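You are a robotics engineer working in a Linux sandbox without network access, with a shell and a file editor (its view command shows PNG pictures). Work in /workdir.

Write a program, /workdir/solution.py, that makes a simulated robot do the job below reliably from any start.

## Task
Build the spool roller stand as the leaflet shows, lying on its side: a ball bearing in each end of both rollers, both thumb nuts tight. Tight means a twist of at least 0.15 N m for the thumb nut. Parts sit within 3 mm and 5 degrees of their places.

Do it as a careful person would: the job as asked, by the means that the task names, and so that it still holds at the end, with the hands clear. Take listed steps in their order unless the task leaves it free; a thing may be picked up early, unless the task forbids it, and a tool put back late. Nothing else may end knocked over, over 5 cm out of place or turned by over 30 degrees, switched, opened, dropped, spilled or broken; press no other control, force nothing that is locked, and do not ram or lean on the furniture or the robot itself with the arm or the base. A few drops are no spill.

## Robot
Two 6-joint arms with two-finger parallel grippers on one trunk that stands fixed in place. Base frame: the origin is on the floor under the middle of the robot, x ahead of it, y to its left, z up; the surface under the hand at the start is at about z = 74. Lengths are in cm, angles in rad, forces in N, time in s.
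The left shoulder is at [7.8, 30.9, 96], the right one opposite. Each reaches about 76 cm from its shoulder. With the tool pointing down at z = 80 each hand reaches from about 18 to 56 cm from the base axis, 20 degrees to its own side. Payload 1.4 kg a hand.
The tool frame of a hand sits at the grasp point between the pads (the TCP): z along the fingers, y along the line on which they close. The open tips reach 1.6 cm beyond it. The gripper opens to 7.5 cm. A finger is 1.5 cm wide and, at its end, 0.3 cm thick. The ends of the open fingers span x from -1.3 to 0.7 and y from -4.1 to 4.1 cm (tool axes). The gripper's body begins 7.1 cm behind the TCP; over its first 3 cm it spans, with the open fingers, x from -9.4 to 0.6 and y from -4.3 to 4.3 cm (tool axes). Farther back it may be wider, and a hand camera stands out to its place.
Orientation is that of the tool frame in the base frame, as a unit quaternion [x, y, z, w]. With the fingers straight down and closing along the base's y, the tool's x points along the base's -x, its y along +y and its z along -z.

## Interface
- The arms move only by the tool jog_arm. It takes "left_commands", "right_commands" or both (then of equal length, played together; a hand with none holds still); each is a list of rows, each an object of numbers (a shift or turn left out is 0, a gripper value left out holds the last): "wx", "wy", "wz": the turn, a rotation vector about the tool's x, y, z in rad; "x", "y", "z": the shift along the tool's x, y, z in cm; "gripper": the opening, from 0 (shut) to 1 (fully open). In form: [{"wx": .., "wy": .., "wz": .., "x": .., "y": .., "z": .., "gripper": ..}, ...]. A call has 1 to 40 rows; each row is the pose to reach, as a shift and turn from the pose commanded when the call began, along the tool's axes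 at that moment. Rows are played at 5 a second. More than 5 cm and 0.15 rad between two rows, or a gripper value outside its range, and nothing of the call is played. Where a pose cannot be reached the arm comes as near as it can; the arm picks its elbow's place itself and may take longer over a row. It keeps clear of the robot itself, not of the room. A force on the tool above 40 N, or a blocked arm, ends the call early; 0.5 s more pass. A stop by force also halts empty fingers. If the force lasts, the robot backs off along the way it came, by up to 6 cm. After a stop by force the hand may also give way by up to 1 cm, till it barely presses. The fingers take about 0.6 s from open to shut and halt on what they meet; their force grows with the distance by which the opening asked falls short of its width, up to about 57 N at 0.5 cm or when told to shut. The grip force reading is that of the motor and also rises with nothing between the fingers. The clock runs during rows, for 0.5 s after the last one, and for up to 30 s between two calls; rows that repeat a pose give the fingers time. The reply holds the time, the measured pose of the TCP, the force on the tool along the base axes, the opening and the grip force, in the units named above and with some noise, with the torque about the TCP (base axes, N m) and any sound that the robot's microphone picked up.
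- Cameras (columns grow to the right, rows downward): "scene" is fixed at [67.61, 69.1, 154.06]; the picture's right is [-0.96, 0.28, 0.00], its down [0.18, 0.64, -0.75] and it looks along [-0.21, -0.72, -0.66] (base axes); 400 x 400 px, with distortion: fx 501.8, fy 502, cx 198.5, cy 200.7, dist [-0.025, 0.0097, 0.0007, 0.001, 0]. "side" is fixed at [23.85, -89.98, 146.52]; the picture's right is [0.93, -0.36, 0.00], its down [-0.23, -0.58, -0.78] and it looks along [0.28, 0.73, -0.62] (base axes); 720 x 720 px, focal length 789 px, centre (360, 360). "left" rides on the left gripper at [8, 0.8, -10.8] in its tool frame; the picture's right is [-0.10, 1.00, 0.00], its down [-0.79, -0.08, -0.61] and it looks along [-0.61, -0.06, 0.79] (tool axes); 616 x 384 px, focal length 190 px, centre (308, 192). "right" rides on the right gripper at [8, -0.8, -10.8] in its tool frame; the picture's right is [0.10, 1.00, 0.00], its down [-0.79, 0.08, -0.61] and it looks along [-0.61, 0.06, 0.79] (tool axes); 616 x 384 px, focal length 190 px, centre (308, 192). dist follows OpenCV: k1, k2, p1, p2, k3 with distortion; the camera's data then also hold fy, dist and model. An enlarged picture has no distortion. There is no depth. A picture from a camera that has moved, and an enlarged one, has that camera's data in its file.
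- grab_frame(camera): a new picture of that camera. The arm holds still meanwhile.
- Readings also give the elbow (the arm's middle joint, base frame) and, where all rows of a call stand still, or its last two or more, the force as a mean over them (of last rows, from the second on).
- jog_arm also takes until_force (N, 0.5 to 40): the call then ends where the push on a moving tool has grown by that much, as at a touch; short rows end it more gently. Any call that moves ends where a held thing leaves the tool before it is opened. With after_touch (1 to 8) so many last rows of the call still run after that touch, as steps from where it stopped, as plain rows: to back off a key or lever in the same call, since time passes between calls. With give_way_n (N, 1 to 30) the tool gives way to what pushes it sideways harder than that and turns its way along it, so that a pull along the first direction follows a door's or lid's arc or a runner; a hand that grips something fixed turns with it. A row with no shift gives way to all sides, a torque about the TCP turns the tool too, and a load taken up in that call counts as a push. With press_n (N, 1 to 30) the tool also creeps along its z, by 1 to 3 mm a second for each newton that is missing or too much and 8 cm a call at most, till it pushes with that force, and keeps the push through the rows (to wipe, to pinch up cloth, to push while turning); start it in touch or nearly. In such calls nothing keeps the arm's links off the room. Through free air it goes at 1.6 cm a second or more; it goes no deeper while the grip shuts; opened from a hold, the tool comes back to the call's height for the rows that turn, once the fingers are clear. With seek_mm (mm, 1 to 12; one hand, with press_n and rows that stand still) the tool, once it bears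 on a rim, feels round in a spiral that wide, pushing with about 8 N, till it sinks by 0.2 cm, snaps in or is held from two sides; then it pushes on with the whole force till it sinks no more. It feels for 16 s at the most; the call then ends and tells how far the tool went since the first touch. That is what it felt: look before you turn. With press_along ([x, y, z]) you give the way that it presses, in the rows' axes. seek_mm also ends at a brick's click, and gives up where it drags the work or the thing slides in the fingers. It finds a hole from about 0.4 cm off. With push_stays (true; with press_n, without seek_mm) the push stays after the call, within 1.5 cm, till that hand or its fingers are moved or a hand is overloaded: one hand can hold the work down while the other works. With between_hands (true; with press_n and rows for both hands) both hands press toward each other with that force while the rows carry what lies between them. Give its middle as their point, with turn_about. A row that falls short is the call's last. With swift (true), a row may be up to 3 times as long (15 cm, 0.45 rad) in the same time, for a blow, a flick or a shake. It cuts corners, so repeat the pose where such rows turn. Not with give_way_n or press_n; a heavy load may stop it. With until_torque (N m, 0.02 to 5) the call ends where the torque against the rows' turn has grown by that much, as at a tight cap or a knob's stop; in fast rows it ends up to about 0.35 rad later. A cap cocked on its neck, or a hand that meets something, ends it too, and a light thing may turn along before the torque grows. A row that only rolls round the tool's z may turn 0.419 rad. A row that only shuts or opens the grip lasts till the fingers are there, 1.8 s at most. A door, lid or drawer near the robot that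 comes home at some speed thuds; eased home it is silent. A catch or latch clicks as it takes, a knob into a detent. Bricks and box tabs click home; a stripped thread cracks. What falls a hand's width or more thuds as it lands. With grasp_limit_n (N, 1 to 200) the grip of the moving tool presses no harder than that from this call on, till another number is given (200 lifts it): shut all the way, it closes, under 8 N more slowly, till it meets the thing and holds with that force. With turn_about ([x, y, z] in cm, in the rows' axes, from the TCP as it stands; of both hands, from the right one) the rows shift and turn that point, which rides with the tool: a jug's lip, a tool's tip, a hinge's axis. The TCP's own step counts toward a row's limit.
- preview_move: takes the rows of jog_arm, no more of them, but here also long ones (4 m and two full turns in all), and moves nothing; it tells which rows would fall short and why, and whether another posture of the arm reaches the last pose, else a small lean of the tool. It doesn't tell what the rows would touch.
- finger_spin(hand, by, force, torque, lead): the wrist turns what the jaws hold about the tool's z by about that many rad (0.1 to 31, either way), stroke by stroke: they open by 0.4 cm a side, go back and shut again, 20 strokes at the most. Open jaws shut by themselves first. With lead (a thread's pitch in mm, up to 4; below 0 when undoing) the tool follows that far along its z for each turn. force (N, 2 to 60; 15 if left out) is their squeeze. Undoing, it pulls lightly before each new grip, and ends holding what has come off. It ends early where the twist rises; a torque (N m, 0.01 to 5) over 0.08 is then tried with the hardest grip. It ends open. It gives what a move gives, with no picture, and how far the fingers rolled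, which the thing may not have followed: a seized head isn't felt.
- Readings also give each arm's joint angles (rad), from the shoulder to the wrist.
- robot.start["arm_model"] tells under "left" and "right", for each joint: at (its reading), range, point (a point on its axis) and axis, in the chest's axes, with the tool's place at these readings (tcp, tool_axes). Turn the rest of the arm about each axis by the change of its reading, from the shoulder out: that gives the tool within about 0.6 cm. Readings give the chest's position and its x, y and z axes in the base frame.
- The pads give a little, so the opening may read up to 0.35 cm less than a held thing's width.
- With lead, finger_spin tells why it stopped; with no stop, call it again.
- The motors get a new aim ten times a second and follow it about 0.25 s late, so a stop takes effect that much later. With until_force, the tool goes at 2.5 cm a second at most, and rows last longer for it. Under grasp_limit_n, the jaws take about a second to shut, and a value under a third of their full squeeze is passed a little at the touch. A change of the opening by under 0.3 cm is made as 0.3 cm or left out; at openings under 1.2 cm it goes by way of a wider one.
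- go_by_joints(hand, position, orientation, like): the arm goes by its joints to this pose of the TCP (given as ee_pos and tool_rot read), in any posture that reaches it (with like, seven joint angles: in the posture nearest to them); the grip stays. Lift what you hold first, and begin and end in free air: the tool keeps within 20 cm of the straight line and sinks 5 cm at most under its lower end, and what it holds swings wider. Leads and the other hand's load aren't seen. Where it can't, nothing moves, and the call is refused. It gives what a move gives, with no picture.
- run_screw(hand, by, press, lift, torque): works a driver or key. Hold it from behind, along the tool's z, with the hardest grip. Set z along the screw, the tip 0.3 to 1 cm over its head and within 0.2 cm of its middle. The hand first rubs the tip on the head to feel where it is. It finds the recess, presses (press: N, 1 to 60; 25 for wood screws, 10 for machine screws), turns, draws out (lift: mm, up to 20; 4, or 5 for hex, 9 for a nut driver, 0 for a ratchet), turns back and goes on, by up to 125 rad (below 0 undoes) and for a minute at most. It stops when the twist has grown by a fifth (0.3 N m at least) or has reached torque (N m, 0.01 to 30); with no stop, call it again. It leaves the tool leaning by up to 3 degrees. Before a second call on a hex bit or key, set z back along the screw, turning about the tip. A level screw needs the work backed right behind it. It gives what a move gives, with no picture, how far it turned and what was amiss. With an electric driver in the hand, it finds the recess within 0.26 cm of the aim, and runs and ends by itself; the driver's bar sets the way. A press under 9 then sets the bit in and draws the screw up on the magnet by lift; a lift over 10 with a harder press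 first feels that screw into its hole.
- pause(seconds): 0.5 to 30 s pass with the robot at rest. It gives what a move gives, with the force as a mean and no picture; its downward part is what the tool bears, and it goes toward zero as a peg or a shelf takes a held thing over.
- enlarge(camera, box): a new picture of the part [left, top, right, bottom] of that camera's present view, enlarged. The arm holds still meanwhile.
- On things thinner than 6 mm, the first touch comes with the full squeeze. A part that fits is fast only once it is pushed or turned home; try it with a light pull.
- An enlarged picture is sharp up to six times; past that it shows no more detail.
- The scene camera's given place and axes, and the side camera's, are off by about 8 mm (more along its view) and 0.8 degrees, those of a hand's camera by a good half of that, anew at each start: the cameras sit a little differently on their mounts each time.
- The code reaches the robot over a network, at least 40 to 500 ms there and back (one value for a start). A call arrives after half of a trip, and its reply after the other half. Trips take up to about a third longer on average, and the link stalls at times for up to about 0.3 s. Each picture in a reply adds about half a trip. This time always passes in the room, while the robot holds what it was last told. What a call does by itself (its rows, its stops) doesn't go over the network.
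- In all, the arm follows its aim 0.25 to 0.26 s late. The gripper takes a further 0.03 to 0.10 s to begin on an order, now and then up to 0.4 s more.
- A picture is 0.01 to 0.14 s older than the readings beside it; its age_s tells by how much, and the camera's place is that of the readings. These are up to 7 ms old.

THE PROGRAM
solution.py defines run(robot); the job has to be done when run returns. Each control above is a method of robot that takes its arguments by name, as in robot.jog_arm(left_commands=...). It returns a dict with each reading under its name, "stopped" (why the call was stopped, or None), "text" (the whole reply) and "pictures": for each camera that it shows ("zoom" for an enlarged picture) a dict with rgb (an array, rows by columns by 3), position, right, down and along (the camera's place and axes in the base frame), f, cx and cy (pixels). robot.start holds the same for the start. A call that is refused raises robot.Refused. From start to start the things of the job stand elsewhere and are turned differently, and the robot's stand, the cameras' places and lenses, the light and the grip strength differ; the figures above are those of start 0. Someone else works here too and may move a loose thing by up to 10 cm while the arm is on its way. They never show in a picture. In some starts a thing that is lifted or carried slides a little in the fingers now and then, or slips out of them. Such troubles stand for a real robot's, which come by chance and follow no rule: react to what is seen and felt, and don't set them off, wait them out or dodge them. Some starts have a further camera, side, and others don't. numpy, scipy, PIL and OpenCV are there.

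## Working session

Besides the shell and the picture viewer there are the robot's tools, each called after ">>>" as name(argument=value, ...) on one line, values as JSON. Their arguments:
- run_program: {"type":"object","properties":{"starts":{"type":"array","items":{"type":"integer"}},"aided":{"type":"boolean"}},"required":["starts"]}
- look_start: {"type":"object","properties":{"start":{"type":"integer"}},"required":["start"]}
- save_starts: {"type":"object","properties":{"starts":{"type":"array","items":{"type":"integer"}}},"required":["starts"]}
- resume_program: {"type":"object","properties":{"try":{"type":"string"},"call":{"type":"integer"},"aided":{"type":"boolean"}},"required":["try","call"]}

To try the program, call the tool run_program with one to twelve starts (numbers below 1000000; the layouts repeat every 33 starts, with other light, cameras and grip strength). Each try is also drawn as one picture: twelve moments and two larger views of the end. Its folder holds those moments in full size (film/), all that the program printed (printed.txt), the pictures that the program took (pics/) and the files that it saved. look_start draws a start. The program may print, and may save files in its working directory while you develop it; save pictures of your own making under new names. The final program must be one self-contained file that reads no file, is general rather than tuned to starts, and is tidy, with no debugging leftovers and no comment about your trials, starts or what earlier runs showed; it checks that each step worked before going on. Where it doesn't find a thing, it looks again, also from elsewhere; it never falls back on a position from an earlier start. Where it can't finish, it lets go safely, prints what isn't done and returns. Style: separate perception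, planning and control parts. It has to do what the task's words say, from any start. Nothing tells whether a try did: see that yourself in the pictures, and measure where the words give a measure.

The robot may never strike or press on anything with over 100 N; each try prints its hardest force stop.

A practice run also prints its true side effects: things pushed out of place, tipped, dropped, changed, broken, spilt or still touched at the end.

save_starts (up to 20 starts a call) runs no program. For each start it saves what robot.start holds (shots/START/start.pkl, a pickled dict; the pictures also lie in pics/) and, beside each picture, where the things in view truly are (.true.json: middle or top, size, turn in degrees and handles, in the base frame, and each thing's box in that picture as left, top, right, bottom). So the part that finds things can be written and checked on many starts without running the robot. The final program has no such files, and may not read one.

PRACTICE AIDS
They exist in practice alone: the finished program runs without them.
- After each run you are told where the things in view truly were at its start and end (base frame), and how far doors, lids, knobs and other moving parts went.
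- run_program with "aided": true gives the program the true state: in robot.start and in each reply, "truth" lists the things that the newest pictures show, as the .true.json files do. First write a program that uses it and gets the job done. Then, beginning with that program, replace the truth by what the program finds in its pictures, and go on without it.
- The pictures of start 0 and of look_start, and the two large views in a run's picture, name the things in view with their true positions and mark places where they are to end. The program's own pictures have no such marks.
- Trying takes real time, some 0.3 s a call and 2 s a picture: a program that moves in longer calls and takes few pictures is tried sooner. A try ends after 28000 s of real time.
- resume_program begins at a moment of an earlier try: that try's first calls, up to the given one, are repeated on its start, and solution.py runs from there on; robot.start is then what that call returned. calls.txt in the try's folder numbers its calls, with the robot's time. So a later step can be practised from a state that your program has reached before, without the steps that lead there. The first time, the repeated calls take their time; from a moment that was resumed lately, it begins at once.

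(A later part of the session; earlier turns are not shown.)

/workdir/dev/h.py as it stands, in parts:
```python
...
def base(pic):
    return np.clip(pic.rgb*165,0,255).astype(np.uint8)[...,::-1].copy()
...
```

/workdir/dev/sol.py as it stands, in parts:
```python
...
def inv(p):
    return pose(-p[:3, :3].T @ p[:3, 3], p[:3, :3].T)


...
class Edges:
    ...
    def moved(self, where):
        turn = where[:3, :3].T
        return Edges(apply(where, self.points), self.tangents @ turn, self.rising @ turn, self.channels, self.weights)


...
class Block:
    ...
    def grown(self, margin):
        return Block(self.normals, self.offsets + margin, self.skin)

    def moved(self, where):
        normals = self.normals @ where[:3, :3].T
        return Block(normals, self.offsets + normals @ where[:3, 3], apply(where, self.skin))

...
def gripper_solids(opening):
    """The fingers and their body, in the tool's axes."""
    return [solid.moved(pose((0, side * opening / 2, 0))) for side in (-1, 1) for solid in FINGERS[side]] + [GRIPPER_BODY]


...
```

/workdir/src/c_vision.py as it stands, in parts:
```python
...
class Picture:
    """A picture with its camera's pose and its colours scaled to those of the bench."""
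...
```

```bash
cd /workdir && cat src/d_belief.py src/e_eye.py
```

```text
# ======================================================================================
# Perception: where the hands and the things truly are
# ======================================================================================

BENCH = 74.0


@dataclass(eq=False)
class Thing:
    """A part that stands or lies somewhere."""
    shape: Shape
    pose: np.ndarray

    @property
    def place(self):
        return self.pose[:3, 3]


@dataclass
class Load:
    """A part in the fingers, with its pose in the tool's axes."""
    shape: Shape
    pose: np.ndarray
    width: float


def carried(lever, axes):
    """Maps a shift and turn at one point, in base axes, to those at a point lever away, in the given axes."""
    return np.block([[axes.T, -axes.T @ skew(lever)], [np.zeros((3, 3)), axes.T]])


class Belief:
    """A Kalman filter over the errors of both arms' readings and the poses of the things on the bench."""

    ARM_DOUBT = np.array([[0.03, 0.03, 0.03, 0.035, 0.035, 0.035],      # the zero of each joint
                          [0.0, 0.02, 0.02, 0.03, 0.03, 0.03],          # how it sags under the hand's weight
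                          [0.003, 0.003, 0.003, 0.004, 0.004, 0.004],   # its error in the present posture alone
                          [0.4, 0.4, 0.5, 0.008, 0.008, 0.002],         # shift and turn of the shoulder
                          [0.15, 0.15, 0.15, 0.008, 0.008, 0.008]])     # and of the fingers on the wrist
    JOINT_NOISE = np.array([0.0015, 0.001, 0.001, 0.0015, 0.0015, 0.0015])
    HAND_WEIGHT_AT = np.array([-4.5, 0.0, -14.0])

    def __init__(self, start):
        self.chains = {hand: Chain(start, hand) for hand in HANDS}
        self.joints = {hand: chain.home.copy() for hand, chain in self.chains.items()}
        self.errors = {hand: np.zeros_like(self.ARM_DOUBT) for hand in HANDS}
        self.openings = {hand: float(start[hand + "_width"]) for hand in HANDS}
        self.loads = dict.fromkeys(HANDS)
        self.things = []
        self.slots = {}
        self.covariance = np.zeros((0, 0))
        for hand in HANDS:
            self.open_slot(hand, self.ARM_DOUBT.ravel())

    def open_slot(self, key, deviations):
        size = len(self.covariance)
        self.slots[key] = np.arange(size, size + len(deviations))
        self.covariance = block_diag(self.covariance, doubt_of(deviations))

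    # ---- the arms

    def levers(self, tool, motion):
        arm = tool[..., :3, :3] @ self.HAND_WEIGHT_AT
        return (motion[..., 4, :] * arm[..., :1] - motion[..., 3, :] * arm[..., 1:2] - motion[..., 2, :]) / 40

    def ends(self, hand):
        """The corrections that stand before and behind the arm's chain."""
        shoulder = pose(self.chains[hand].shoulder)
        return stepped(shoulder, self.errors[hand][3]) @ inv(shoulder), stepped(np.eye(4), self.errors[hand][4])

    def bend(self, hand, joints):
        zero, sag, local = self.errors[hand][:3]
        return zero + local + sag * self.levers(*self.chains[hand].motion(joints))

    def tool(self, hand, joints=None):
        """The tool's true pose at these readings of the joints, or at the present ones."""
        joints = self.joints[hand] if joints is None else joints
        before, behind = self.ends(hand)
        return before @ self.chains[hand].forward(joints + self.bend(hand, joints)) @ behind

    def joints_for(self, hand, targets, seed=None):
        """The readings at which the tool truly has these poses, and the room that they leave to the limits."""
        before, behind = self.ends(hand)
        bent, reached = self.chains[hand].inverse(inv(before) @ targets @ inv(behind), seed)
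        joints = bent - self.bend(hand, bent - self.bend(hand, bent))
        return joints, np.where(reached, self.chains[hand].room(joints), -1.0)

    def arm_moved(self, hand, joints):
        local = self.slots[hand][12:18]
        keep = np.exp(-norm(joints - self.joints[hand]) / 0.6)
        self.joints[hand] = joints
        self.errors[hand][2] *= keep
        self.covariance[local] *= keep
        self.covariance[:, local] *= keep
        self.covariance[local, local] += (1 - keep ** 2) * self.ARM_DOUBT[2] ** 2 + self.JOINT_NOISE ** 2

    def arm_pushed(self, hand):
        """A load bends the arm in ways that its readings do not show."""
        local = self.slots[hand][12:18]
        self.covariance[local, local] += self.ARM_DOUBT[2] ** 2

    # ---- the things

    def add(self, shape, where, shift=2.0, turn=0.2):
        thing = Thing(shape, where)
        self.open_slot(thing, [shift, shift, 0.02, 0.002, 0.002, turn if shape.symmetry else 1e-4])
        self.things.append(thing)
        return thing

    def remove(self, thing):
        self.things.remove(thing)
        gone = self.slots.pop(thing)
        self.covariance = np.delete(np.delete(self.covariance, gone, 0), gone, 1)
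        self.slots = {key: slot - len(gone) * (slot > gone[0]) for key, slot in self.slots.items()}

    def loosen(self, thing, shift, turn):
        """The thing may have been moved by about so much."""
        level = self.slots[thing][[0, 1, 5]]
        self.covariance[level, level] += np.square([shift, shift, turn if thing.shape.symmetry else 0])

    def all(self, shape):
        return [thing for thing in self.things if thing.shape is shape]

    def expectation(self, hand, thing):
        """How each unknown moves the thing as this hand's camera sees it, and how far that may be off in all."""
        tool, motion = self.chains[hand].motion(self.joints[hand] + self.bend(hand, self.joints[hand]))
        at_tool = np.hstack([motion, motion * self.levers(tool, motion), motion,
                             carried(tool[:3, 3] - self.chains[hand].shoulder, np.eye(3)),
                             block_diag(tool[:3, :3], tool[:3, :3])])
        slopes = np.zeros((6, len(self.covariance)))
        slopes[:, self.slots[hand]] = -carried(thing.place - tool[:3, 3], thing.pose[:3, :3]) @ at_tool
        slopes[:, self.slots[thing]] = np.eye(6)
        return slopes, slopes @ self.covariance @ slopes.T + doubt_of(np.repeat(thing.shape.fit_error, 3))

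    def correct(self, hand, thing, fit):
        """Takes in a fit that began from the expectation; refuses one that is too unlikely."""
        slopes, doubt = self.expectation(hand, thing)
        step = difference(thing.pose, fit.pose)
        if step @ np.linalg.solve(doubt, step) > 45:
            return False
        gain = np.linalg.solve(doubt, slopes @ self.covariance).T
        change = gain @ step
        self.covariance -= gain @ (doubt - fit.spread) @ gain.T
        self.covariance = (self.covariance + self.covariance.T) / 2
        for each in HANDS:
            self.errors[each] += change[self.slots[each]].reshape(self.ARM_DOUBT.shape)
        for each in self.things:
            each.pose = stepped(each.pose, change[self.slots[each]])
        return True


# ======================================================================================
# Perception: colours, the bare bench, and the hand cameras
# ======================================================================================

def colour_masks(picture):
    red, green, blue = np.moveaxis(cv2.GaussianBlur(picture.rgb, (0, 0), 0.6), -1, 0) + 1e-3
    green, blue = green / red, blue / red
    seal = ((green < 0.6) & (blue > 0.5 * green) & (red > 0.35)).astype(np.uint8)
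    return {"wood": (green > 0.62) & (green < 0.8) & (blue > 0.26) & (blue < 0.5) & (red > 0.3),
            "orange": (green < 0.59) & (blue < 0.23) & (red > 0.5),
            "red": cv2.dilate(seal, np.ones((3, 3), np.uint8)) > 0,
            "blue": (blue > 1.4) & (blue * red > 0.2),
            "pale": (blue > 0.52) & (blue < 1.1) & (red > 0.55),
            "dark": (red < 0.45) & (blue > 0.42) & (blue < 1.3)}


def along_axis(bottom, top):
    return np.linspace(bottom, top, 8)[:, None] * UP


PLATE_CORE, PLATE_AROUND = rectangle(6.6, 1.7, 0.8, 0.1, 1.0)[0], rectangle(8.5, 3.7, 0.4, 0.1, 1.0)[0]
APPEARANCE = {    # colour, points that have it, points that mostly have not, and how far the part spreads
    AXLE_PLATE: ("orange", PLATE_CORE, PLATE_AROUND, 7.5),
    SIDE_PLATE: ("orange", PLATE_CORE, PLATE_AROUND, 7.5),
    BRACE: ("blue", along_axis(1.5, 8.5), circle(4.5, 5.0, count=12)[0], 3.5),
    ROLLER: ("pale", np.vstack([along_axis(0.5, 6), circle(1.1, 1.5, count=4)[0], circle(1.6, 7.4, count=6)[0]]),
             circle(3.6, 3.7, count=16)[0], 2.0),
    NUT: ("dark", circle(0.9, 0.9, count=8)[0], circle(2.4, 0.6, count=12)[0], 1.5),
    BEARING: ("red", circle(0.78, 0.7, count=10)[0], circle(1.9, 0.7, count=10)[0], 1.5),
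}
BENCH_X, BENCH_Y = np.arange(12, 88, 0.25), np.arange(-80, 80, 0.25)


def bench_grid(stride=1):
    x, y = np.meshgrid(BENCH_X[::stride], BENCH_Y[::stride], indexing="ij")
    return np.stack([x, y, np.full_like(x, BENCH)], -1)


def mask_at(picture, mask, points):
    column, row = np.moveaxis(np.clip(np.round(picture.project(points)).astype(int), 0, picture.size - 1), -1, 0)
    return mask[row, column]


def coloured_share(picture, mask, points):
    """For each row of points: the share of the visible ones that have the colour, and the share that is visible."""
    seen = picture.sees(points.reshape(-1, 3)).reshape(points.shape[:-1])
    return (mask_at(picture, mask, points) & seen).sum(-1) / np.maximum(seen.sum(-1), 1), seen.mean(-1)


def sightings(picture, masks, shape, rest):
    """Rough poses at which the colours of the picture suggest this part, the likeliest first."""
    colour, core, around, spread = APPEARANCE[shape]
    cells = bench_grid(1 if spread < 2 else 2).reshape(-1, 3) + rest * UP
    plate = isinstance(shape, Plate)
    probes = cells[:, None] + (circle(1.7, 0.8, count=4)[0] if plate else core[::3])
    cells = cells[mask_at(picture, masks[colour], probes).mean(1) > 0.6]
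    cells = cells[picture.sees(cells + core.mean(0))]
    found = []
    for yaw in np.arange(0, np.pi, 10 * DEG) if plate else [0.0]:
        inside, visible = coloured_share(picture, masks[colour], cells[:, None] + core @ rot_z(yaw).T)
        likely = (inside > 0.75) & (visible > 0.55)
        outside, _ = coloured_share(picture, masks[colour], cells[likely, None] + around @ rot_z(yaw).T)
        scores = inside[likely] - outside + 0.2 * visible[likely]
        found += [(score, cell, yaw) for score, cell in zip(scores, cells[likely]) if score > 0.6]
    kept = []
    for _, cell, yaw in sorted(found, key=lambda entry: -entry[0]):
        if all(norm(cell - other[:3, 3]) > 1.5 * spread for other in kept):
            kept.append(pose(cell, rot_z(yaw)))
    surroundings = circle(spread + 3, -rest, count=24)[0]
    return [p for p in kept if coloured_share(picture, masks["wood"], p[:3, 3] + surroundings)[0] > 0.3]


class BenchMap:
    """Where the bench has been seen bare, on a grid of half centimetres."""
    SPACING = 0.5

    def __init__(self):
        self.cells = bench_grid(2)
        self.bare = np.zeros(self.cells.shape[:2], bool)

    def take_in(self, picture):
        cells = self.cells.reshape(-1, 3)
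        steep = unit(picture.pose[:3, 3] - cells)[:, 2] > 0.4
        wood = cv2.erode(colour_masks(picture)["wood"].astype(np.uint8), np.ones((2, 2), np.uint8)) > 0
        self.bare |= (steep & mask_at(picture, wood, cells) & picture.sees(cells)).reshape(self.bare.shape)

    def index(self, points):
        steps = np.round((np.asarray(points)[..., :2] - self.cells[0, 0, :2]) / self.SPACING).astype(int)
        return tuple(np.moveaxis(np.clip(steps, 0, np.array(self.bare.shape) - 1), -1, 0))

    def distances(self, mask):
        """For each cell, how far it is to the nearest one outside the mask."""
        return cv2.distanceTransform(mask.astype(np.uint8), cv2.DIST_L2, 5) * self.SPACING

    def vacate(self, shape, where):
        """The part that stood here has been taken off the bare bench."""
        local = apply(inv(where), self.cells)[..., :2]
        self.bare |= np.all(np.abs(local) < np.abs(shape.skin()).max(0)[:2] + 1.0, axis=-1)

    def clutter(self):
        """Points on top of whatever covers the bench: low if it is narrow, and rising if it is wide."""
        behind_edge = np.cumsum(self.bare, axis=0) > 6
        depth = self.distances(~self.bare)
        covered = (behind_edge & (depth > 0.6))[::2, ::2]
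        heights = np.where(depth < 3.5, 2.3, np.minimum(1.8 * depth + 1, 28))[::2, ::2]
        return self.cells[::2, ::2][covered] + heights[covered][:, None] * UP


def tool_reading(reply, hand):
    return pose(reply[hand + "_ee_pos"], Rotation.from_quat(reply[hand + "_tool_rot"]).as_matrix())


class Eye:
    """The camera of one hand; what it sees goes into the belief."""

    def __init__(self, robot, hand, belief):
        self.robot, self.hand, self.belief = robot, hand, belief
        first = robot.start["pictures"][hand]
        self.gains = colour_gains(first["rgb"])
        self.frame = Picture(first, self.gains)
        self.mount = inv(tool_reading(robot.start, hand)) @ self.frame.pose

    def aim(self, picture, tool=None):
        """Gives a picture the camera's pose and the gripper that hides a part of it."""
        tool = self.belief.tool(self.hand) if tool is None else tool
        picture.pose = tool @ self.mount
        picture.blockers = [s.grown(0.2).moved(tool) for s in gripper_solids(self.belief.openings[self.hand])]
        return picture

    def snap(self, points=None, margin=1.0):
        """A new picture, enlarged as far as it still holds these points with a margin."""
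        if points is None:
            return self.aim(Picture(self.robot.grab_frame(camera=self.hand)["pictures"][self.hand], self.gains))
        frame = self.aim(self.frame)
        pixels = np.clip(frame.project(points), 0, frame.size)
        border = margin * frame.f / norm(points.mean(0) - frame.pose[:3, 3])
        low, high = pixels.min(0) - border, pixels.max(0) + border
        half = frame.size / 2 * np.clip(((high - low) / frame.size).max(), 1 / 6, 0.98)
        middle = np.clip((low + high) / 2, half, frame.size - half)
        box = [float(edge) for edge in np.r_[middle - half, middle + half]]
        return self.aim(Picture(self.robot.enlarge(camera=self.hand, box=box)["pictures"]["zoom"], self.gains))

    def calibrate(self):
        """Finds how the camera truly sits on the hand; the bench has to be behind the fingers."""
        opening = self.belief.openings[self.hand]
        tips = np.array([(0, side * (opening / 2 + 1), z) for side in (-1, 1) for z in (1.6, -3.5)])
        mount = locate_camera(self.snap(apply(self.belief.tool(self.hand), tips), 1.5), self.mount, opening)
        if mount is not None:
            self.mount = mount
        return mount is not None

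    def blockers(self, without=None, with_load=True):
        solids = [s for t in self.belief.things if t is not without for s in t.shape.solids_at(t.pose, 0.15)]
        load = self.belief.loads[self.hand]
        if load and with_load:
            solids += load.shape.solids_at(self.belief.tool(self.hand) @ load.pose, 0.25)
        return solids

    def share_in_view(self, thing, tool=None):
        """How much of the thing's outline neither the gripper nor the picture's border cuts off."""
        frame = self.aim(self.frame, tool)
        edges = thing.shape.edges(apply(inv(thing.pose), frame.pose[:3, 3]))
        return frame.sees(apply(thing.pose, edges.points)).mean() if len(edges.points) else 0.0

    def close_up(self, thing):
        _, doubt = self.belief.expectation(self.hand, thing)
        return self.snap(apply(thing.pose, thing.shape.skin()), 0.6 + min(2.5 * np.sqrt(np.diag(doubt)[:3].max()), 4))

    def examine(self, thing, pictures):
        """Fits the thing in these pictures, leaving the belief as it is."""
        pictures = [self.aim(picture) for picture in pictures]
        _, doubt = self.belief.expectation(self.hand, thing)
        return find_shape(thing.shape, pictures, thing.pose, doubt, self.blockers(thing))

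    def locate(self, thing, pictures=None):
        """Looks at the thing and corrects the belief; tells whether it was there."""
        fit = self.examine(thing, pictures or [self.close_up(thing)])
        return fit.good() and self.belief.correct(self.hand, thing, fit)

    def load_close_up(self):
        load = self.belief.loads[self.hand]
        return self.snap(apply(self.belief.tool(self.hand) @ load.pose, load.shape.skin()), 1.0)

    def locate_load(self, doubt, pictures=None):
        """Measures how the part sits in the fingers; doubt is given in the tool's axes."""
        load = self.belief.loads[self.hand]
        pictures = [self.aim(picture) for picture in pictures or [self.load_close_up()]]
        tool = self.belief.tool(self.hand)
        to_part = carried(load.pose[:3, 3] - FINGERTIPS, load.pose[:3, :3])
        doubt = to_part @ doubt @ to_part.T
        if not load.shape.symmetry:
            doubt[5], doubt[:, 5], doubt[5, 5] = 0, 0, 1e-8
        fit = find_shape(load.shape, pictures, tool @ load.pose, doubt, self.blockers(with_load=False))
        if fit.good():
            load.pose = inv(tool) @ fit.pose
        return fit.good()
```

```bash
cd /workdir && cat src/f_plan.py src/g_arm.py src/h_job.py
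```

```text
# ======================================================================================
# Planning: ways to hold each part
# ======================================================================================

FULL_OPENING = 7.5
POINTING_DOWN = np.diag([-1.0, 1.0, -1.0])
JOINT_MARGIN = 0.04


class Trouble(Exception):
    """A step did not work out."""


def tool_rotation(course, tilt=0.0, roll=0.0):
    """Fingers down and the camera behind them, then tilted forward along the course and rolled sideways."""
    return rot_z(course) @ rot([0, -tilt, 0]) @ POINTING_DOWN @ rot([roll, 0, 0])


@dataclass
class Hold:
    """The tool's pose in a part's axes, the part's width between the pads, and the opening to come with."""
    tool: np.ndarray
    width: float
    opening: float
    cost: float


def pinch(point, course, tilt, width, spare, roll=0.0, cost=0.0):
    """A hold whose fingertips come down to the level of this point, on both sides of it."""
    rotation = tool_rotation(course, tilt, roll)
    contact = np.array([0.05 + 0.5 * tilt, 0, 1.6])
    place = np.asarray(point) + UP * (0.55 - contact[0]) * np.sin(tilt) - rotation @ contact
    return Hold(pose(place, rotation), width, min(width + spare, FULL_OPENING), cost)


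def tilted(point, course, width, spare, best, most=45):
    """Holds at all tilts; those near the best one, in degrees, cost least."""
    return [pinch(point, course, tilt * DEG, width, spare, cost=((tilt - best) / 22) ** 2)
            for tilt in range(0, most + 1, 5)]


def side_plate_holds():
    holds = []
    for along, tilt, roll in itertools.product((0, -5.8, 5.8), (0, 10, 20, 30, 40), (0, -6, 6, -11, 11, -15, 15)):
        cost = ((tilt - 10) / 22) ** 2 + abs(along) / 2 + abs(roll) / 2
        holds.append(pinch((along, 0, -0.25), 0, tilt * DEG, Plate.width, 1.8, roll * DEG, cost))
    return holds


HOLDS = {
    AXLE_PLATE: [hold for course in np.arange(0, 360, 15) * DEG for hold in tilted((5, 0, 7.0), course, 0.8, 2.6, 10)],
    SIDE_PLATE: side_plate_holds(),
    BRACE: tilted((0, 0, 6.4), np.pi / 2, Brace.width, 1.8, 15),
    ROLLER: tilted((0, 0, 6.5), 0, 2 * Roller.flange_radius, 1.8, 15),
    BEARING: tilted((0, 0, 0.12), 0, 2 * Bearing.radius, 1.6, 10, 40),
    NUT: tilted((0, 0, 0.25), 0, 2 * Nut.radius, 1.6, 0, 40),
}


def equivalents(shape, where):
    """All poses in which the part would look the same."""
    step = shape.symmetry or 15 * DEG
    return np.array([where @ pose(rotation=rot_z(turn)) for turn in np.arange(0, 2 * np.pi - 1e-6, step)])


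# ======================================================================================
# Planning: reach, clearance and paths
# ======================================================================================

class Planner:
    """Chooses holds, places and paths from what is believed."""
    TRAVEL_LEVEL = BENCH + 12.5       # no part on the bench reaches up to here

    def __init__(self, belief, bench):
        self.belief, self.bench = belief, bench

    def obstacles(self, without=()):
        """Points on the known parts, and points on whatever else covers the bench."""
        parts = [apply(t.pose, t.shape.skin()) for t in self.belief.things if t not in without]
        return np.vstack(parts + [np.zeros((0, 3))]), self.bench.clutter()

    @staticmethod
    def clearance(tool, opening, obstacles):
        """The gaps that the fingers leave, and that the rest of the hand leaves."""
        parts, clutter = (apply(inv(tool), p[np.linalg.norm(p - tool[:3, 3], axis=1) < 34]) for p in obstacles)
        fingers = gripper_solids(opening)[:-1]
        near = parts[np.linalg.norm(parts, axis=1) < 14]
        finger_gap = min(solid.distance(near).min(initial=9.0) for solid in fingers)
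        everything = np.vstack([parts, clutter])
        hand_gap = min(min(solid.distance(everything).min(initial=9.0), apply(tool, solid.skin)[:, 2].min() - BENCH)
                       for solid in (GRIPPER_BODY, HAND_CAMERA, WRIST))
        return finger_gap, hand_gap

    def reach_costs(self, hand, tools, rises):
        """What each of these tool poses costs in posture, when the tool has to be that much higher too."""
        costs = 0.0
        for rise in rises:
            joints, room = self.belief.joints_for(hand, pose(UP * rise) @ tools)
            awkward = 4 * np.clip(0.2 - room, 0, None) + 0.15 * joints[..., 5] ** 2 + 2 * np.clip(joints[..., 2] - 2.5, 0, None)
            costs = np.maximum(costs, np.where(room > JOINT_MARGIN, awkward, np.inf))
        return costs

    def best_of(self, tools, costs, opening, obstacles):
        """The cheapest of these tool poses once clearance is counted in, as its cost and index."""
        best = np.inf, 0
        for index in np.argsort(costs):
            if costs[index] >= best[0]:
                break
            finger_gap, hand_gap = self.clearance(tools[index], opening, obstacles)
            if finger_gap > 0.05 and hand_gap > 0.3:
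                best = min(best, (costs[index] + 2 * max(0.8 - finger_gap, 0) + max(2 - hand_gap, 0), index))
        return best

    def best_pose(self, hand, shape, where, tool, opening, rises, obstacles):
        """The best of the poses that look like where, for a part that is held so; gives its cost too."""
        choices = equivalents(shape, where)
        tools = choices @ tool
        cost, index = self.best_of(tools, self.reach_costs(hand, tools, rises), opening, obstacles)
        return cost, choices[index]

    def transfer(self, thing, goal, rises, holds=None, hands=HANDS):
        """The best hand and hold to take the thing to the goal; the hold is given in the thing's present axes."""
        obstacles = self.obstacles([thing])
        holds = HOLDS[thing.shape] if holds is None else holds
        grips = np.array([hold.tool for hold in holds])[:, None]
        starts = equivalents(thing.shape, thing.pose)
        picks, places = starts @ grips, equivalents(thing.shape, goal) @ grips
        best = np.inf, None, None
        for hand in hands:
            pick_costs, place_costs = self.reach_costs(hand, picks, (0, 3)), self.reach_costs(hand, places, rises)
            bounds = pick_costs.min(1) + place_costs.min(1) + [hold.cost for hold in holds]
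            for k in np.argsort(bounds):
                if bounds[k] >= best[0]:
                    break
                hold = holds[k]
                pick_cost, index = self.best_of(picks[k], pick_costs[k], hold.opening, obstacles)
                place_cost, _ = self.best_of(places[k], place_costs[k], hold.width + 0.7, obstacles)
                if pick_cost + place_cost + hold.cost < best[0]:
                    best = pick_cost + place_cost + hold.cost, hand, replace(hold, tool=inv(thing.pose) @ picks[k, index])
        return best

    def eased(self, hand, targets):
        """Joints for these poses, each tilted outward and drawn inward as far as it takes to reach it."""
        chain = self.belief.chains[hand]
        joints, room = self.belief.joints_for(hand, targets)
        for tilt in np.arange(2, 60, 2) * DEG:
            short = np.flatnonzero(room < JOINT_MARGIN / 2)
            if not len(short):
                return joints
            outward = radial(chain.bearing(targets[short, :3, 3]))
            turns = Rotation.from_rotvec(np.cross(outward, UP) * tilt).as_matrix()
            places = targets[short, :3, 3] - outward * max(tilt - 20 * DEG, 0) * 20
            joints[short], room[short] = self.belief.joints_for(hand, poses(places, turns @ targets[short, :3, :3]))
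        raise Trouble(f"the {hand} hand cannot reach {targets[-1, :3, 3].round(1)}")

    def line(self, hand, target, step, start=None):
        """Joints along a straight line, in steps of about that many cm."""
        start = self.belief.tool(hand) if start is None else start
        change = difference(start, target)
        count = int(np.ceil(max(norm(change[:3]) / step, norm(change[3:]) / min(0.08 * step, 0.11), 1e-3)))
        return self.eased(hand, np.array([stepped(start, change * k / count) for k in range(1, count + 1)]))

    def lifted(self, hand, tool):
        """The same pose, raised till the hand and its load pass over everything."""
        points = [FINGERS[1][0].skin, HAND_CAMERA.skin]
        load = self.belief.loads[hand]
        if load:
            points.append(apply(load.pose, load.shape.skin()))
        return shifted(tool, UP * max(0.0, self.TRAVEL_LEVEL - apply(tool, np.vstack(points))[:, 2].min()))

    def route(self, hand, target):
        """Joints along a path that rises, swings across and comes straight down on the target."""
        start = self.belief.tool(hand)
        rise = self.line(hand, self.lifted(hand, start), 1.8)
        above = self.lifted(hand, target)
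        descent = np.vstack([self.eased(hand, above[None]), self.line(hand, target, 1.8, above)])
        shares = np.linspace(0, 1, 200)[:, None]
        joints = rise[-1] + (descent[0] - rise[-1]) * shares
        tools = self.belief.tool(hand, joints)
        spans = np.array([difference(a, b) for a, b in itertools.pairwise(tools)])
        length = np.maximum(np.linalg.norm(spans[:, :3], axis=1) / 3.2, np.linalg.norm(spans[:, 3:], axis=1) / 0.11)
        count = int(np.ceil(1.25 * length.sum())) + 1
        phases = np.linspace(0, 1, count + 1)[1:]
        picked = np.searchsorted(np.cumsum(length), (phases - 0.25 * np.sin(2 * np.pi * phases) / (2 * np.pi)) * length.sum())
        swing = self.eased(hand, np.array([self.lifted(hand, tool) for tool in tools[np.minimum(picked, 199)]]))
        return np.vstack([rise, swing, descent])


# ======================================================================================
# Control: one arm and its gripper
# ======================================================================================

class Arm:
    """Plays paths of joint angles, leading each joint by what its friction holds it back."""
    ROW_KEYS = ("x", "y", "z", "wx", "wy", "wz")
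    ROWS_PER_CALL = 40
    USUAL_PLAY = np.array([0.0015, 0.007, 0.007, 0.011, 0.008, 0.011])

    def __init__(self, robot, hand, belief):
        self.robot, self.hand, self.belief = robot, hand, belief
        self.chain = belief.chains[hand]
        self.command = tool_reading(robot.start, hand)
        self.bias = np.zeros(6)
        self.play = self.USUAL_PLAY.copy()
        self.reply = robot.start

    @property
    def joints(self):
        return self.belief.joints[self.hand]

    @property
    def width(self):
        return self.belief.openings[self.hand]

    def take_reply(self, reply):
        self.reply = reply
        self.belief.arm_moved(self.hand, self.chain.inverse(tool_reading(reply, self.hand), self.joints)[0])
        self.belief.openings[self.hand] = float(reply[self.hand + "_width"])

    def send(self, commands, opening=None, **options):
        """Plays commanded poses; gives the reason if the robot stopped early."""
        commands = self.in_small_steps(commands)
        for first in range(0, len(commands), self.ROWS_PER_CALL):
            chunk = commands[first:first + self.ROWS_PER_CALL]
            rows = [dict(zip(self.ROW_KEYS, map(float, difference(self.command, c)))) for c in chunk]
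            if opening is not None:
                rows = [dict(row, gripper=float(np.clip(opening / FULL_OPENING, 0, 1))) for row in rows]
            self.take_reply(self.robot.jog_arm(**{self.hand + "_commands": rows}, **options))
            if self.reply["stopped"]:
                self.command = tool_reading(self.reply, self.hand)
                return self.reply["stopped"]
            self.command = chunk[-1]
        return None

    def in_small_steps(self, commands):
        result = []
        for before, after in itertools.pairwise([self.command, *commands]):
            change = difference(before, after)
            count = int(max(norm(change[:3]) / 4.6, norm(change[3:]) / 0.14)) + 1
            result += [blend(before, after, k / count) for k in range(1, count + 1)]
        return result

    def follow(self, path, opening=None, settle=3, free=True, **options):
        """Follows the path and comes to rest on its end; a free one also teaches the joints' friction."""
        reached, sides, commands = self.joints, np.zeros(6), []
        for joints in path:
            moving = np.abs(joints - reached) > 0.0005
            sides = np.where(moving, np.sign(joints - reached), sides)
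            reached = np.where(moving, joints, reached)
            commands.append(joints + self.bias + self.play * sides)
        commands += [commands[-1]] * settle + [path[-1] + self.bias]
        commands = np.clip(commands, self.chain.low + 0.002, self.chain.high - 0.002)
        stopped = self.send(list(self.chain.forward(commands)), opening, **options)
        if free and settle and not stopped:
            short = np.clip(path[-1] - self.joints, -0.012, 0.012) * np.abs(sides)
            self.bias += 0.35 * short
            self.play = np.clip(self.play + 0.15 * short * sides, 0.3 * self.USUAL_PLAY, 2 * self.USUAL_PLAY + 0.002)
        return stopped

    def grip(self, opening, rows=4):
        """Moves the fingers alone."""
        return self.send([self.command] * rows, opening)


# ======================================================================================
# The job: finding the parts
# ======================================================================================

NEEDED = {AXLE_PLATE: 1, SIDE_PLATE: 1, BRACE: 1, ROLLER: 2, NUT: 2, BEARING: 4}
SIDES = {"left": 1, "right": -1}


class Cell:
    """Both hands with their eyes, and the small moves that every step is made of."""

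    def __init__(self, robot):
        self.belief = Belief(robot.start)
        self.bench = BenchMap()
        self.planner = Planner(self.belief, self.bench)
        self.arms = {hand: Arm(robot, hand, self.belief) for hand in HANDS}
        self.eyes = {hand: Eye(robot, hand, self.belief) for hand in HANDS}

    def tool(self, hand):
        return self.belief.tool(hand)

    def travel(self, hand, target, opening=None):
        return self.arms[hand].follow(self.planner.route(hand, target), opening)

    def slide(self, hand, target, step=1.0, opening=None, **options):
        return self.arms[hand].follow(self.planner.line(hand, target, step), opening, **options)

    def park(self, hand):
        side = SIDES[hand]
        self.travel(hand, pose((25, side * 46, 97), tool_rotation(side * 30 * DEG, 10 * DEG)))


class Scout:
    """Looks over the bench for parts."""
    VIEWS = (((36, 24, 95), 0, 8), ((40, 4, 94), -25, 12), ((44, 14, 93), -50, 25), ((50, 28, 93), 5, 28),
             ((38, 38, 94), 45, 5), ((34, 10, 92), 30, 0))      # place, course and tilt of the left hand

    def __init__(self, cell):
        self.cell, self.belief = cell, cell.belief
        self.votes = {}

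    def survey(self, hand):
        eye, side, calibrated = self.cell.eyes[hand], SIDES[hand], False
        for (x, y, z), course, tilt in self.VIEWS:
            self.cell.travel(hand, pose((x, side * y, z), tool_rotation(side * course * DEG, tilt * DEG)))
            calibrated = calibrated or eye.calibrate()
            if calibrated:
                self.look_around(hand)

    def look_around(self, hand):
        eye = self.cell.eyes[hand]
        picture = eye.snap()
        masks = colour_masks(picture)
        for shape in NEEDED:
            for thing in self.belief.all(shape):
                if eye.share_in_view(thing) > 0.7:
                    self.votes[thing] = self.votes.get(thing, 0) + (1 if eye.locate(thing, [picture]) else -1)
            for where in sightings(eye.aim(picture), masks, shape, shape.rests[0]):
                self.check(eye, shape, where, picture)
        self.cell.bench.take_in(eye.aim(picture))

    def check(self, eye, shape, where, picture):
        """Takes a sighting into the belief if a close-up bears it out."""
        if any(norm(t.place[:2] - where[:2, 3]) < APPEARANCE[shape][3] + 0.5 for t in self.belief.things
               if APPEARANCE[t.shape][0] == APPEARANCE[shape][0]):
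            return
        thing = self.belief.add(shape, where, 1.0, 0.15 if isinstance(shape, Plate) else 2.0)
        if eye.examine(thing, [picture]).good(0.55, 10):
            zoom = eye.snap(apply(where, (AXLE_PLATE if isinstance(shape, Plate) else shape).skin()), 2.0)
            fit = eye.examine(thing, [zoom])
            if fit.good(0.7) and self.axles_agree(eye, thing, fit, zoom) and self.belief.correct(eye.hand, thing, fit):
                self.votes[thing] = 1
                return
        self.belief.remove(thing)

    def axles_agree(self, eye, thing, fit, picture):
        """The two plates look alike but for the tips of the axles."""
        if not isinstance(thing.shape, Plate):
            return True
        tips = fit_shape(AXLE_PLATE, [picture], fit.pose, doubt_of([0.2] * 3, [0.03] * 3), 0.5, eye.blockers(thing))
        if thing.shape is AXLE_PLATE:
            return tips.good(0.55, 15, "steel")
        return len(tips.matches("steel")) > 25 and not tips.good(0.4, 1, "steel")
```

```bash
cd /workdir && cat dev/h.py dev/build.py dev/mont.py solution.py; ls runs; ls runs/009_start10 | head -30
```

```text
"""dev harness: overlays, logging, checkpoints, repl"""
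import sys,os,time,pickle,traceback,glob,io,contextlib
import numpy as np, cv2
import sol as S
np.set_printoptions(precision=2,suppress=True,linewidth=200)
class Rob:
    def __init__(s,r): s.r=r; s.start=r.start; s.n=0; s.t=0; s.truth={}; s.last=None; s.note(r.start)
    def note(s,rep):
        s.t=rep.get('t',s.t); s.last=rep
        if rep.get('truth'): s.tr=rep['truth']
    def __getattr__(s,k):
        f=getattr(s.r,k)
        if k=='Refused' or not callable(f): return f
        def g(**kw):
            s.n+=1; rep=f(**kw); s.note(rep)
            if rep.get('stopped'): print(f'   [{s.n}] {k} STOPPED:',rep['stopped'])
            return rep
        return g
G=dict(rob=None,k=0,save=True)
def base(pic):
    return np.clip(pic.rgb*165,0,255).astype(np.uint8)[...,::-1].copy()
def draw(im,pic,shape,where,blockers=(),col=None):
    m=S.measure_edges(shape,where,pic,0.05,blockers)
    if m is None: return im
    px=S.outline_in(pic,shape,where,blockers).pixels
    for o,f,p in zip(m[0],m[1],px):
        c=col or ((0,255,0) if f and abs(o)<max(1,.4*m[-1][0]) else (255,0,255))
        cv2.circle(im,tuple(int(v) for v in np.round(p)),1,c,-1)
    return im
_find=S.find_shape
def find(shape,pics,guess,doubt,blockers=(),*a,**k):
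    F=_find(shape,pics,guess,doubt,blockers,*a,**k)
    rob=G['rob']; G['k']+=1
    d=S.difference(guess,F.pose)
    if G.get('verbose',True): print(f"   fit {G['k']:3d} [{rob.n}] {shape.name[:10]:10s} {F.matched.sum():3d}/{len(F.matched):3d} at {F.pose[:3,3]} d {d[:3]} {d[3:]/S.DEG} sd {np.sqrt(np.diag(doubt))[:3]}")
    if G['save']:
        os.makedirs('f',exist_ok=True)
        for j,P in enumerate(pics):
            if P.f<200 and not G.get('wide'): continue
            cv2.imwrite(f"f/{G['k']:03d}{'_%d'%j if j else ''}_{shape.name.split()[0]}.jpg",draw(base(P),P,shape,F.pose,blockers))
    return F
S.find_shape=find
def wrap_robot(robot):
    G['rob']=Rob(robot); return G['rob']
class Pk(pickle.Pickler):
    def persistent_id(s,o):
        if isinstance(o,Rob): return 'rob'
        for k in ('SIDE_PLATE','AXLE_PLATE','BEARING','ROLLER','BRACE','NUT'):
            if o is getattr(S,k): return k
class Un(pickle.Unpickler):
    def persistent_load(s,k): return G['rob'] if k=='rob' else getattr(S,k)
def save(obj,name):
    with open(f'ck_{name}.pkl','wb') as f: Pk(f).dump((obj,G['rob'].n,G['k']))
    print(f"== checkpoint {name} call {G['rob'].n} t={G['rob'].t} cpu={time.process_time():.0f}")
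def load(path):
    obj,n,k=Un(open(path,'rb')).load()
    if G['rob'] is not None: G['rob'].n=n
    G['k']=k
    return obj
def report(b,truth=None,votes={}):
    for t in b.things:
        e=''
        if truth:
            c=[u for u in truth if t.shape.name in u['name']]
            if c:
                u=min(c,key=lambda u:np.hypot(*(np.array(u['centre'][:2])-t.place[:2]))); e=f"err {t.place[:2]-u['centre'][:2]} {S.wrap(S.heading(t.pose)/S.DEG-u['yaw'],180) if t.shape.symmetry else 0:.1f}"
        print(t.shape.name.ljust(12),t.place,'%.0f'%(S.heading(t.pose)/S.DEG),votes.get(t),e)
    for h in S.HANDS: print(h,(b.errors[h][:3]*1000).round(0).tolist(),b.errors[h][3:,:3].round(2).tolist(),(b.errors[h][3:,3:]*1000).round(0).tolist())
def repl(env,limit=900):
    t0=time.time()
    while time.time()-t0<limit:
        fs=sorted(glob.glob('/workdir/cmd/*.py'))
        if not fs: os.system('sleep 0.3'); continue
        code=open(fs[0]).read(); os.remove(fs[0]); out=io.StringIO()
        if code.strip()=='quit': return
        with contextlib.redirect_stdout(out):
            try: exec(code,env)
            except BaseException: print(traceback.format_exc())
        open(fs[0][:-3]+'.tmp','w').write(out.getvalue()); os.rename(fs[0][:-3]+'.tmp',fs[0][:-3]+'.out'); t0=time.time()
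import glob,sys
txt=''.join(open(f).read() for f in sorted(glob.glob('/workdir/src/*.py')))
open('/workdir/dev/sol.py','w').write(txt)
if len(sys.argv)>1: open('/workdir/solution.py','w').write(txt)
#!/usr/bin/env python3
"""mont.py out cols [-s scale] files..."""
import sys, cv2, numpy as np, os
a=sys.argv[1:]
out=a[0]; cols=int(a[1]); a=a[2:]
sc=1.0
if a[0]=='-s': sc=float(a[1]); a=a[2:]
ims=[]
for f in a:
    im=cv2.imread(f)
    if sc!=1: im=cv2.resize(im,None,fx=sc,fy=sc,interpolation=cv2.INTER_AREA if sc<1 else cv2.INTER_CUBIC)
    cv2.putText(im,os.path.basename(f)[:-4][:40],(3,14),0,0.5,(0,255,255),1)
    ims.append(im)
h=max(i.shape[0] for i in ims); w=max(i.shape[1] for i in ims)
rows=(len(ims)+cols-1)//cols
M=np.zeros((rows*h,cols*w,3),np.uint8)
for k,im in enumerate(ims):
    r,c=divmod(k,cols); M[r*h:r*h+im.shape[0],c*w:c*w+im.shape[1]]=im
cv2.imwrite(out,M)
import sys,os,pickle; sys.path.insert(0,'/workdir/dev')
import h as H, sol as S, numpy as np, cv2
SH={'axle plate':S.AXLE_PLATE,'side plate':S.SIDE_PLATE,'cross brace':S.BRACE,'flanged roller':S.ROLLER,'ball bearing':S.BEARING,'thumb nut':S.NUT}
def run(robot):
    H.G['save']=False
    rob=H.wrap_robot(robot); cell=S.Cell(rob); b=cell.belief; data=[]
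    full=os.getcwd().endswith(('start10','start4'))
    for n,sh in SH.items():
        for t in robot.start['truth']:
            if t['name']==n: b.add(sh,S.pose([*t['centre'][:2],74+sh.rests[0]],S.rot_z(t['yaw']*S.DEG)),0.04,0.006)
    def keep(tag,hand,P):
        cell.eyes[hand].aim(P)
        data.append(dict(tag=tag,hand=hand,raw=rob.last['pictures'],gains=cell.eyes[hand].gains,pose=P.pose,joints=b.joints[hand],mount=cell.eyes[hand].mount,opening=b.openings[hand]))
    def wide(hand):
        eye=cell.eyes[hand]; P=eye.snap()
        for t in b.things:
            if t.shape not in(S.NUT,S.BEARING) and eye.share_in_view(t)>.7: eye.locate(t,[P])
        keep('wide',hand,P)
    for hand in('left','right'):
        cell.park('right' if hand=='left' else 'left'); side=S.SIDES[hand]; eye=cell.eyes[hand]
        for k,((x,y,z),course,tilt) in enumerate(S.Scout.VIEWS):
            cell.travel(hand,S.pose((x,side*y,z),S.tool_rotation(side*course*S.DEG,tilt*S.DEG)))
            if k==0: print('cal',eye.calibrate(),eye.mount[:3,3])
            wide(hand)
        if not full: continue
        for sh in ([S.AXLE_PLATE,S.ROLLER,S.BEARING] if hand=='left' else [S.SIDE_PLATE,S.BRACE,S.NUT]):
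            t=min(b.all(sh),key=lambda t:abs(S.norm(t.place[:2]-[6,30*side])-38))
            brg=b.chains[hand].bearing(t.place)
            for course,tilt,back in((0,25,0),(-50,10,0),(50,10,0),(0,0,-8),(10,48,1)):
                R=S.tool_rotation(brg+course*S.DEG,tilt*S.DEG); mid=t.place+S.UP*sh.height/2
                d=S.unit(R@[-(0.5+back*.05),0,1]); top=max(t.place[2]+sh.height+2.5,81)
                cam=mid-d*(17 if sh.height<2 and not isinstance(sh,S.Plate) else 24); T=S.pose(cam-R@eye.mount[:3,3],R); T[2,3]=max(T[2,3],top)
                if cell.planner.clearance(T,7.5,(cell.planner.obstacles()[0],np.zeros((0,3))))[1]<1.5 or cell.planner.clearance(T,7.5,(cell.planner.obstacles()[0],np.zeros((0,3))))[0]<1: T[2,3]=max(T[2,3],87.5)
                cell.travel(hand,T); wide(hand)
                P=eye.close_up(t); keep(sh.name,hand,P); eye.examine(t,[P])
                if sh is S.AXLE_PLATE:
                    for x in(-5,5): keep('tip',hand,eye.snap(S.apply(t.pose,[[x,0,10],[x,0,9]]),1))
                    keep('collar',hand,eye.snap(S.apply(t.pose,[[5,0,1],[0,0,1]]),2))
    H.report(b,robot.start['truth'])
    pickle.dump(dict(data=data,truth=robot.start['truth'],things=[(t.shape.name,t.pose) for t in b.things],start={k:v for k,v in robot.start.items()}),open('data.pkl','wb'))
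    cell.park('right'); H.save(cell,'survey')
003_start0
004_start4
005_start4
006_start4
007_start1
007_start19
007_start3
008_start10
009_start0
009_start10
009_start11
009_start21
009_start23
009_start28
009_start4
009_start8
calls.txt
ck_survey.pkl
data.pkl
film
film.png
pics
printed.txt
solution.py
```

```bash
cd /workdir && python3 dev/build.py && cat > dev/dims0.py <<'E'
import sys,pickle; sys.path.insert(0,'/workdir/dev')
import h as H, sol as S, numpy as np, cv2
def load(st):
    D=pickle.load(open(f'/workdir/runs/009_start{st}/data.pkl','rb'))
    for d in D['data']:
        raw=d['raw']; raw=raw['zoom'] if 'zoom' in raw else raw[d['hand']]
        P=S.Picture(raw,d['gains']); P.pose=d['pose']; tool=d['pose']@S.inv(d['mount'])
        P.blockers=[s.grown(0.2).moved(tool) for s in S.gripper_solids(d['opening'])]
        d['P']=P
    return D
if __name__=='__main__':
    tag=sys.argv[1]; ims=[]
    for st in (10,4):
        D=load(st)
        ims+=[H.base(d['P']) for d in D['data'] if d['tag']==tag]
    ims=[cv2.resize(i,None,fx=.6,fy=.6,interpolation=cv2.INTER_AREA) for i in ims]
    while len(ims)%5: ims.append(ims[0]*0)
    cv2.imwrite('/workdir/view/d.png',np.vstack([np.hstack(ims[i:i+5]) for i in range(0,len(ims),5)]))
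E
python3 dev/dims0.py "thumb nut"; cp view/d.png view/d1.png; python3 dev/dims0.py "roller"; cp view/d.png view/d2.png;python3 dev/dims0.py "bearing"; cp view/d.png view/d3.png; python3 -c "
import cv2,numpy as np
cv2.imwrite('/workdir/view/d.png',np.vstack([cv2.imread(f'/workdir/view/d{i}.png') for i in (1,2,3)]))"
```

```text
(no output)
```

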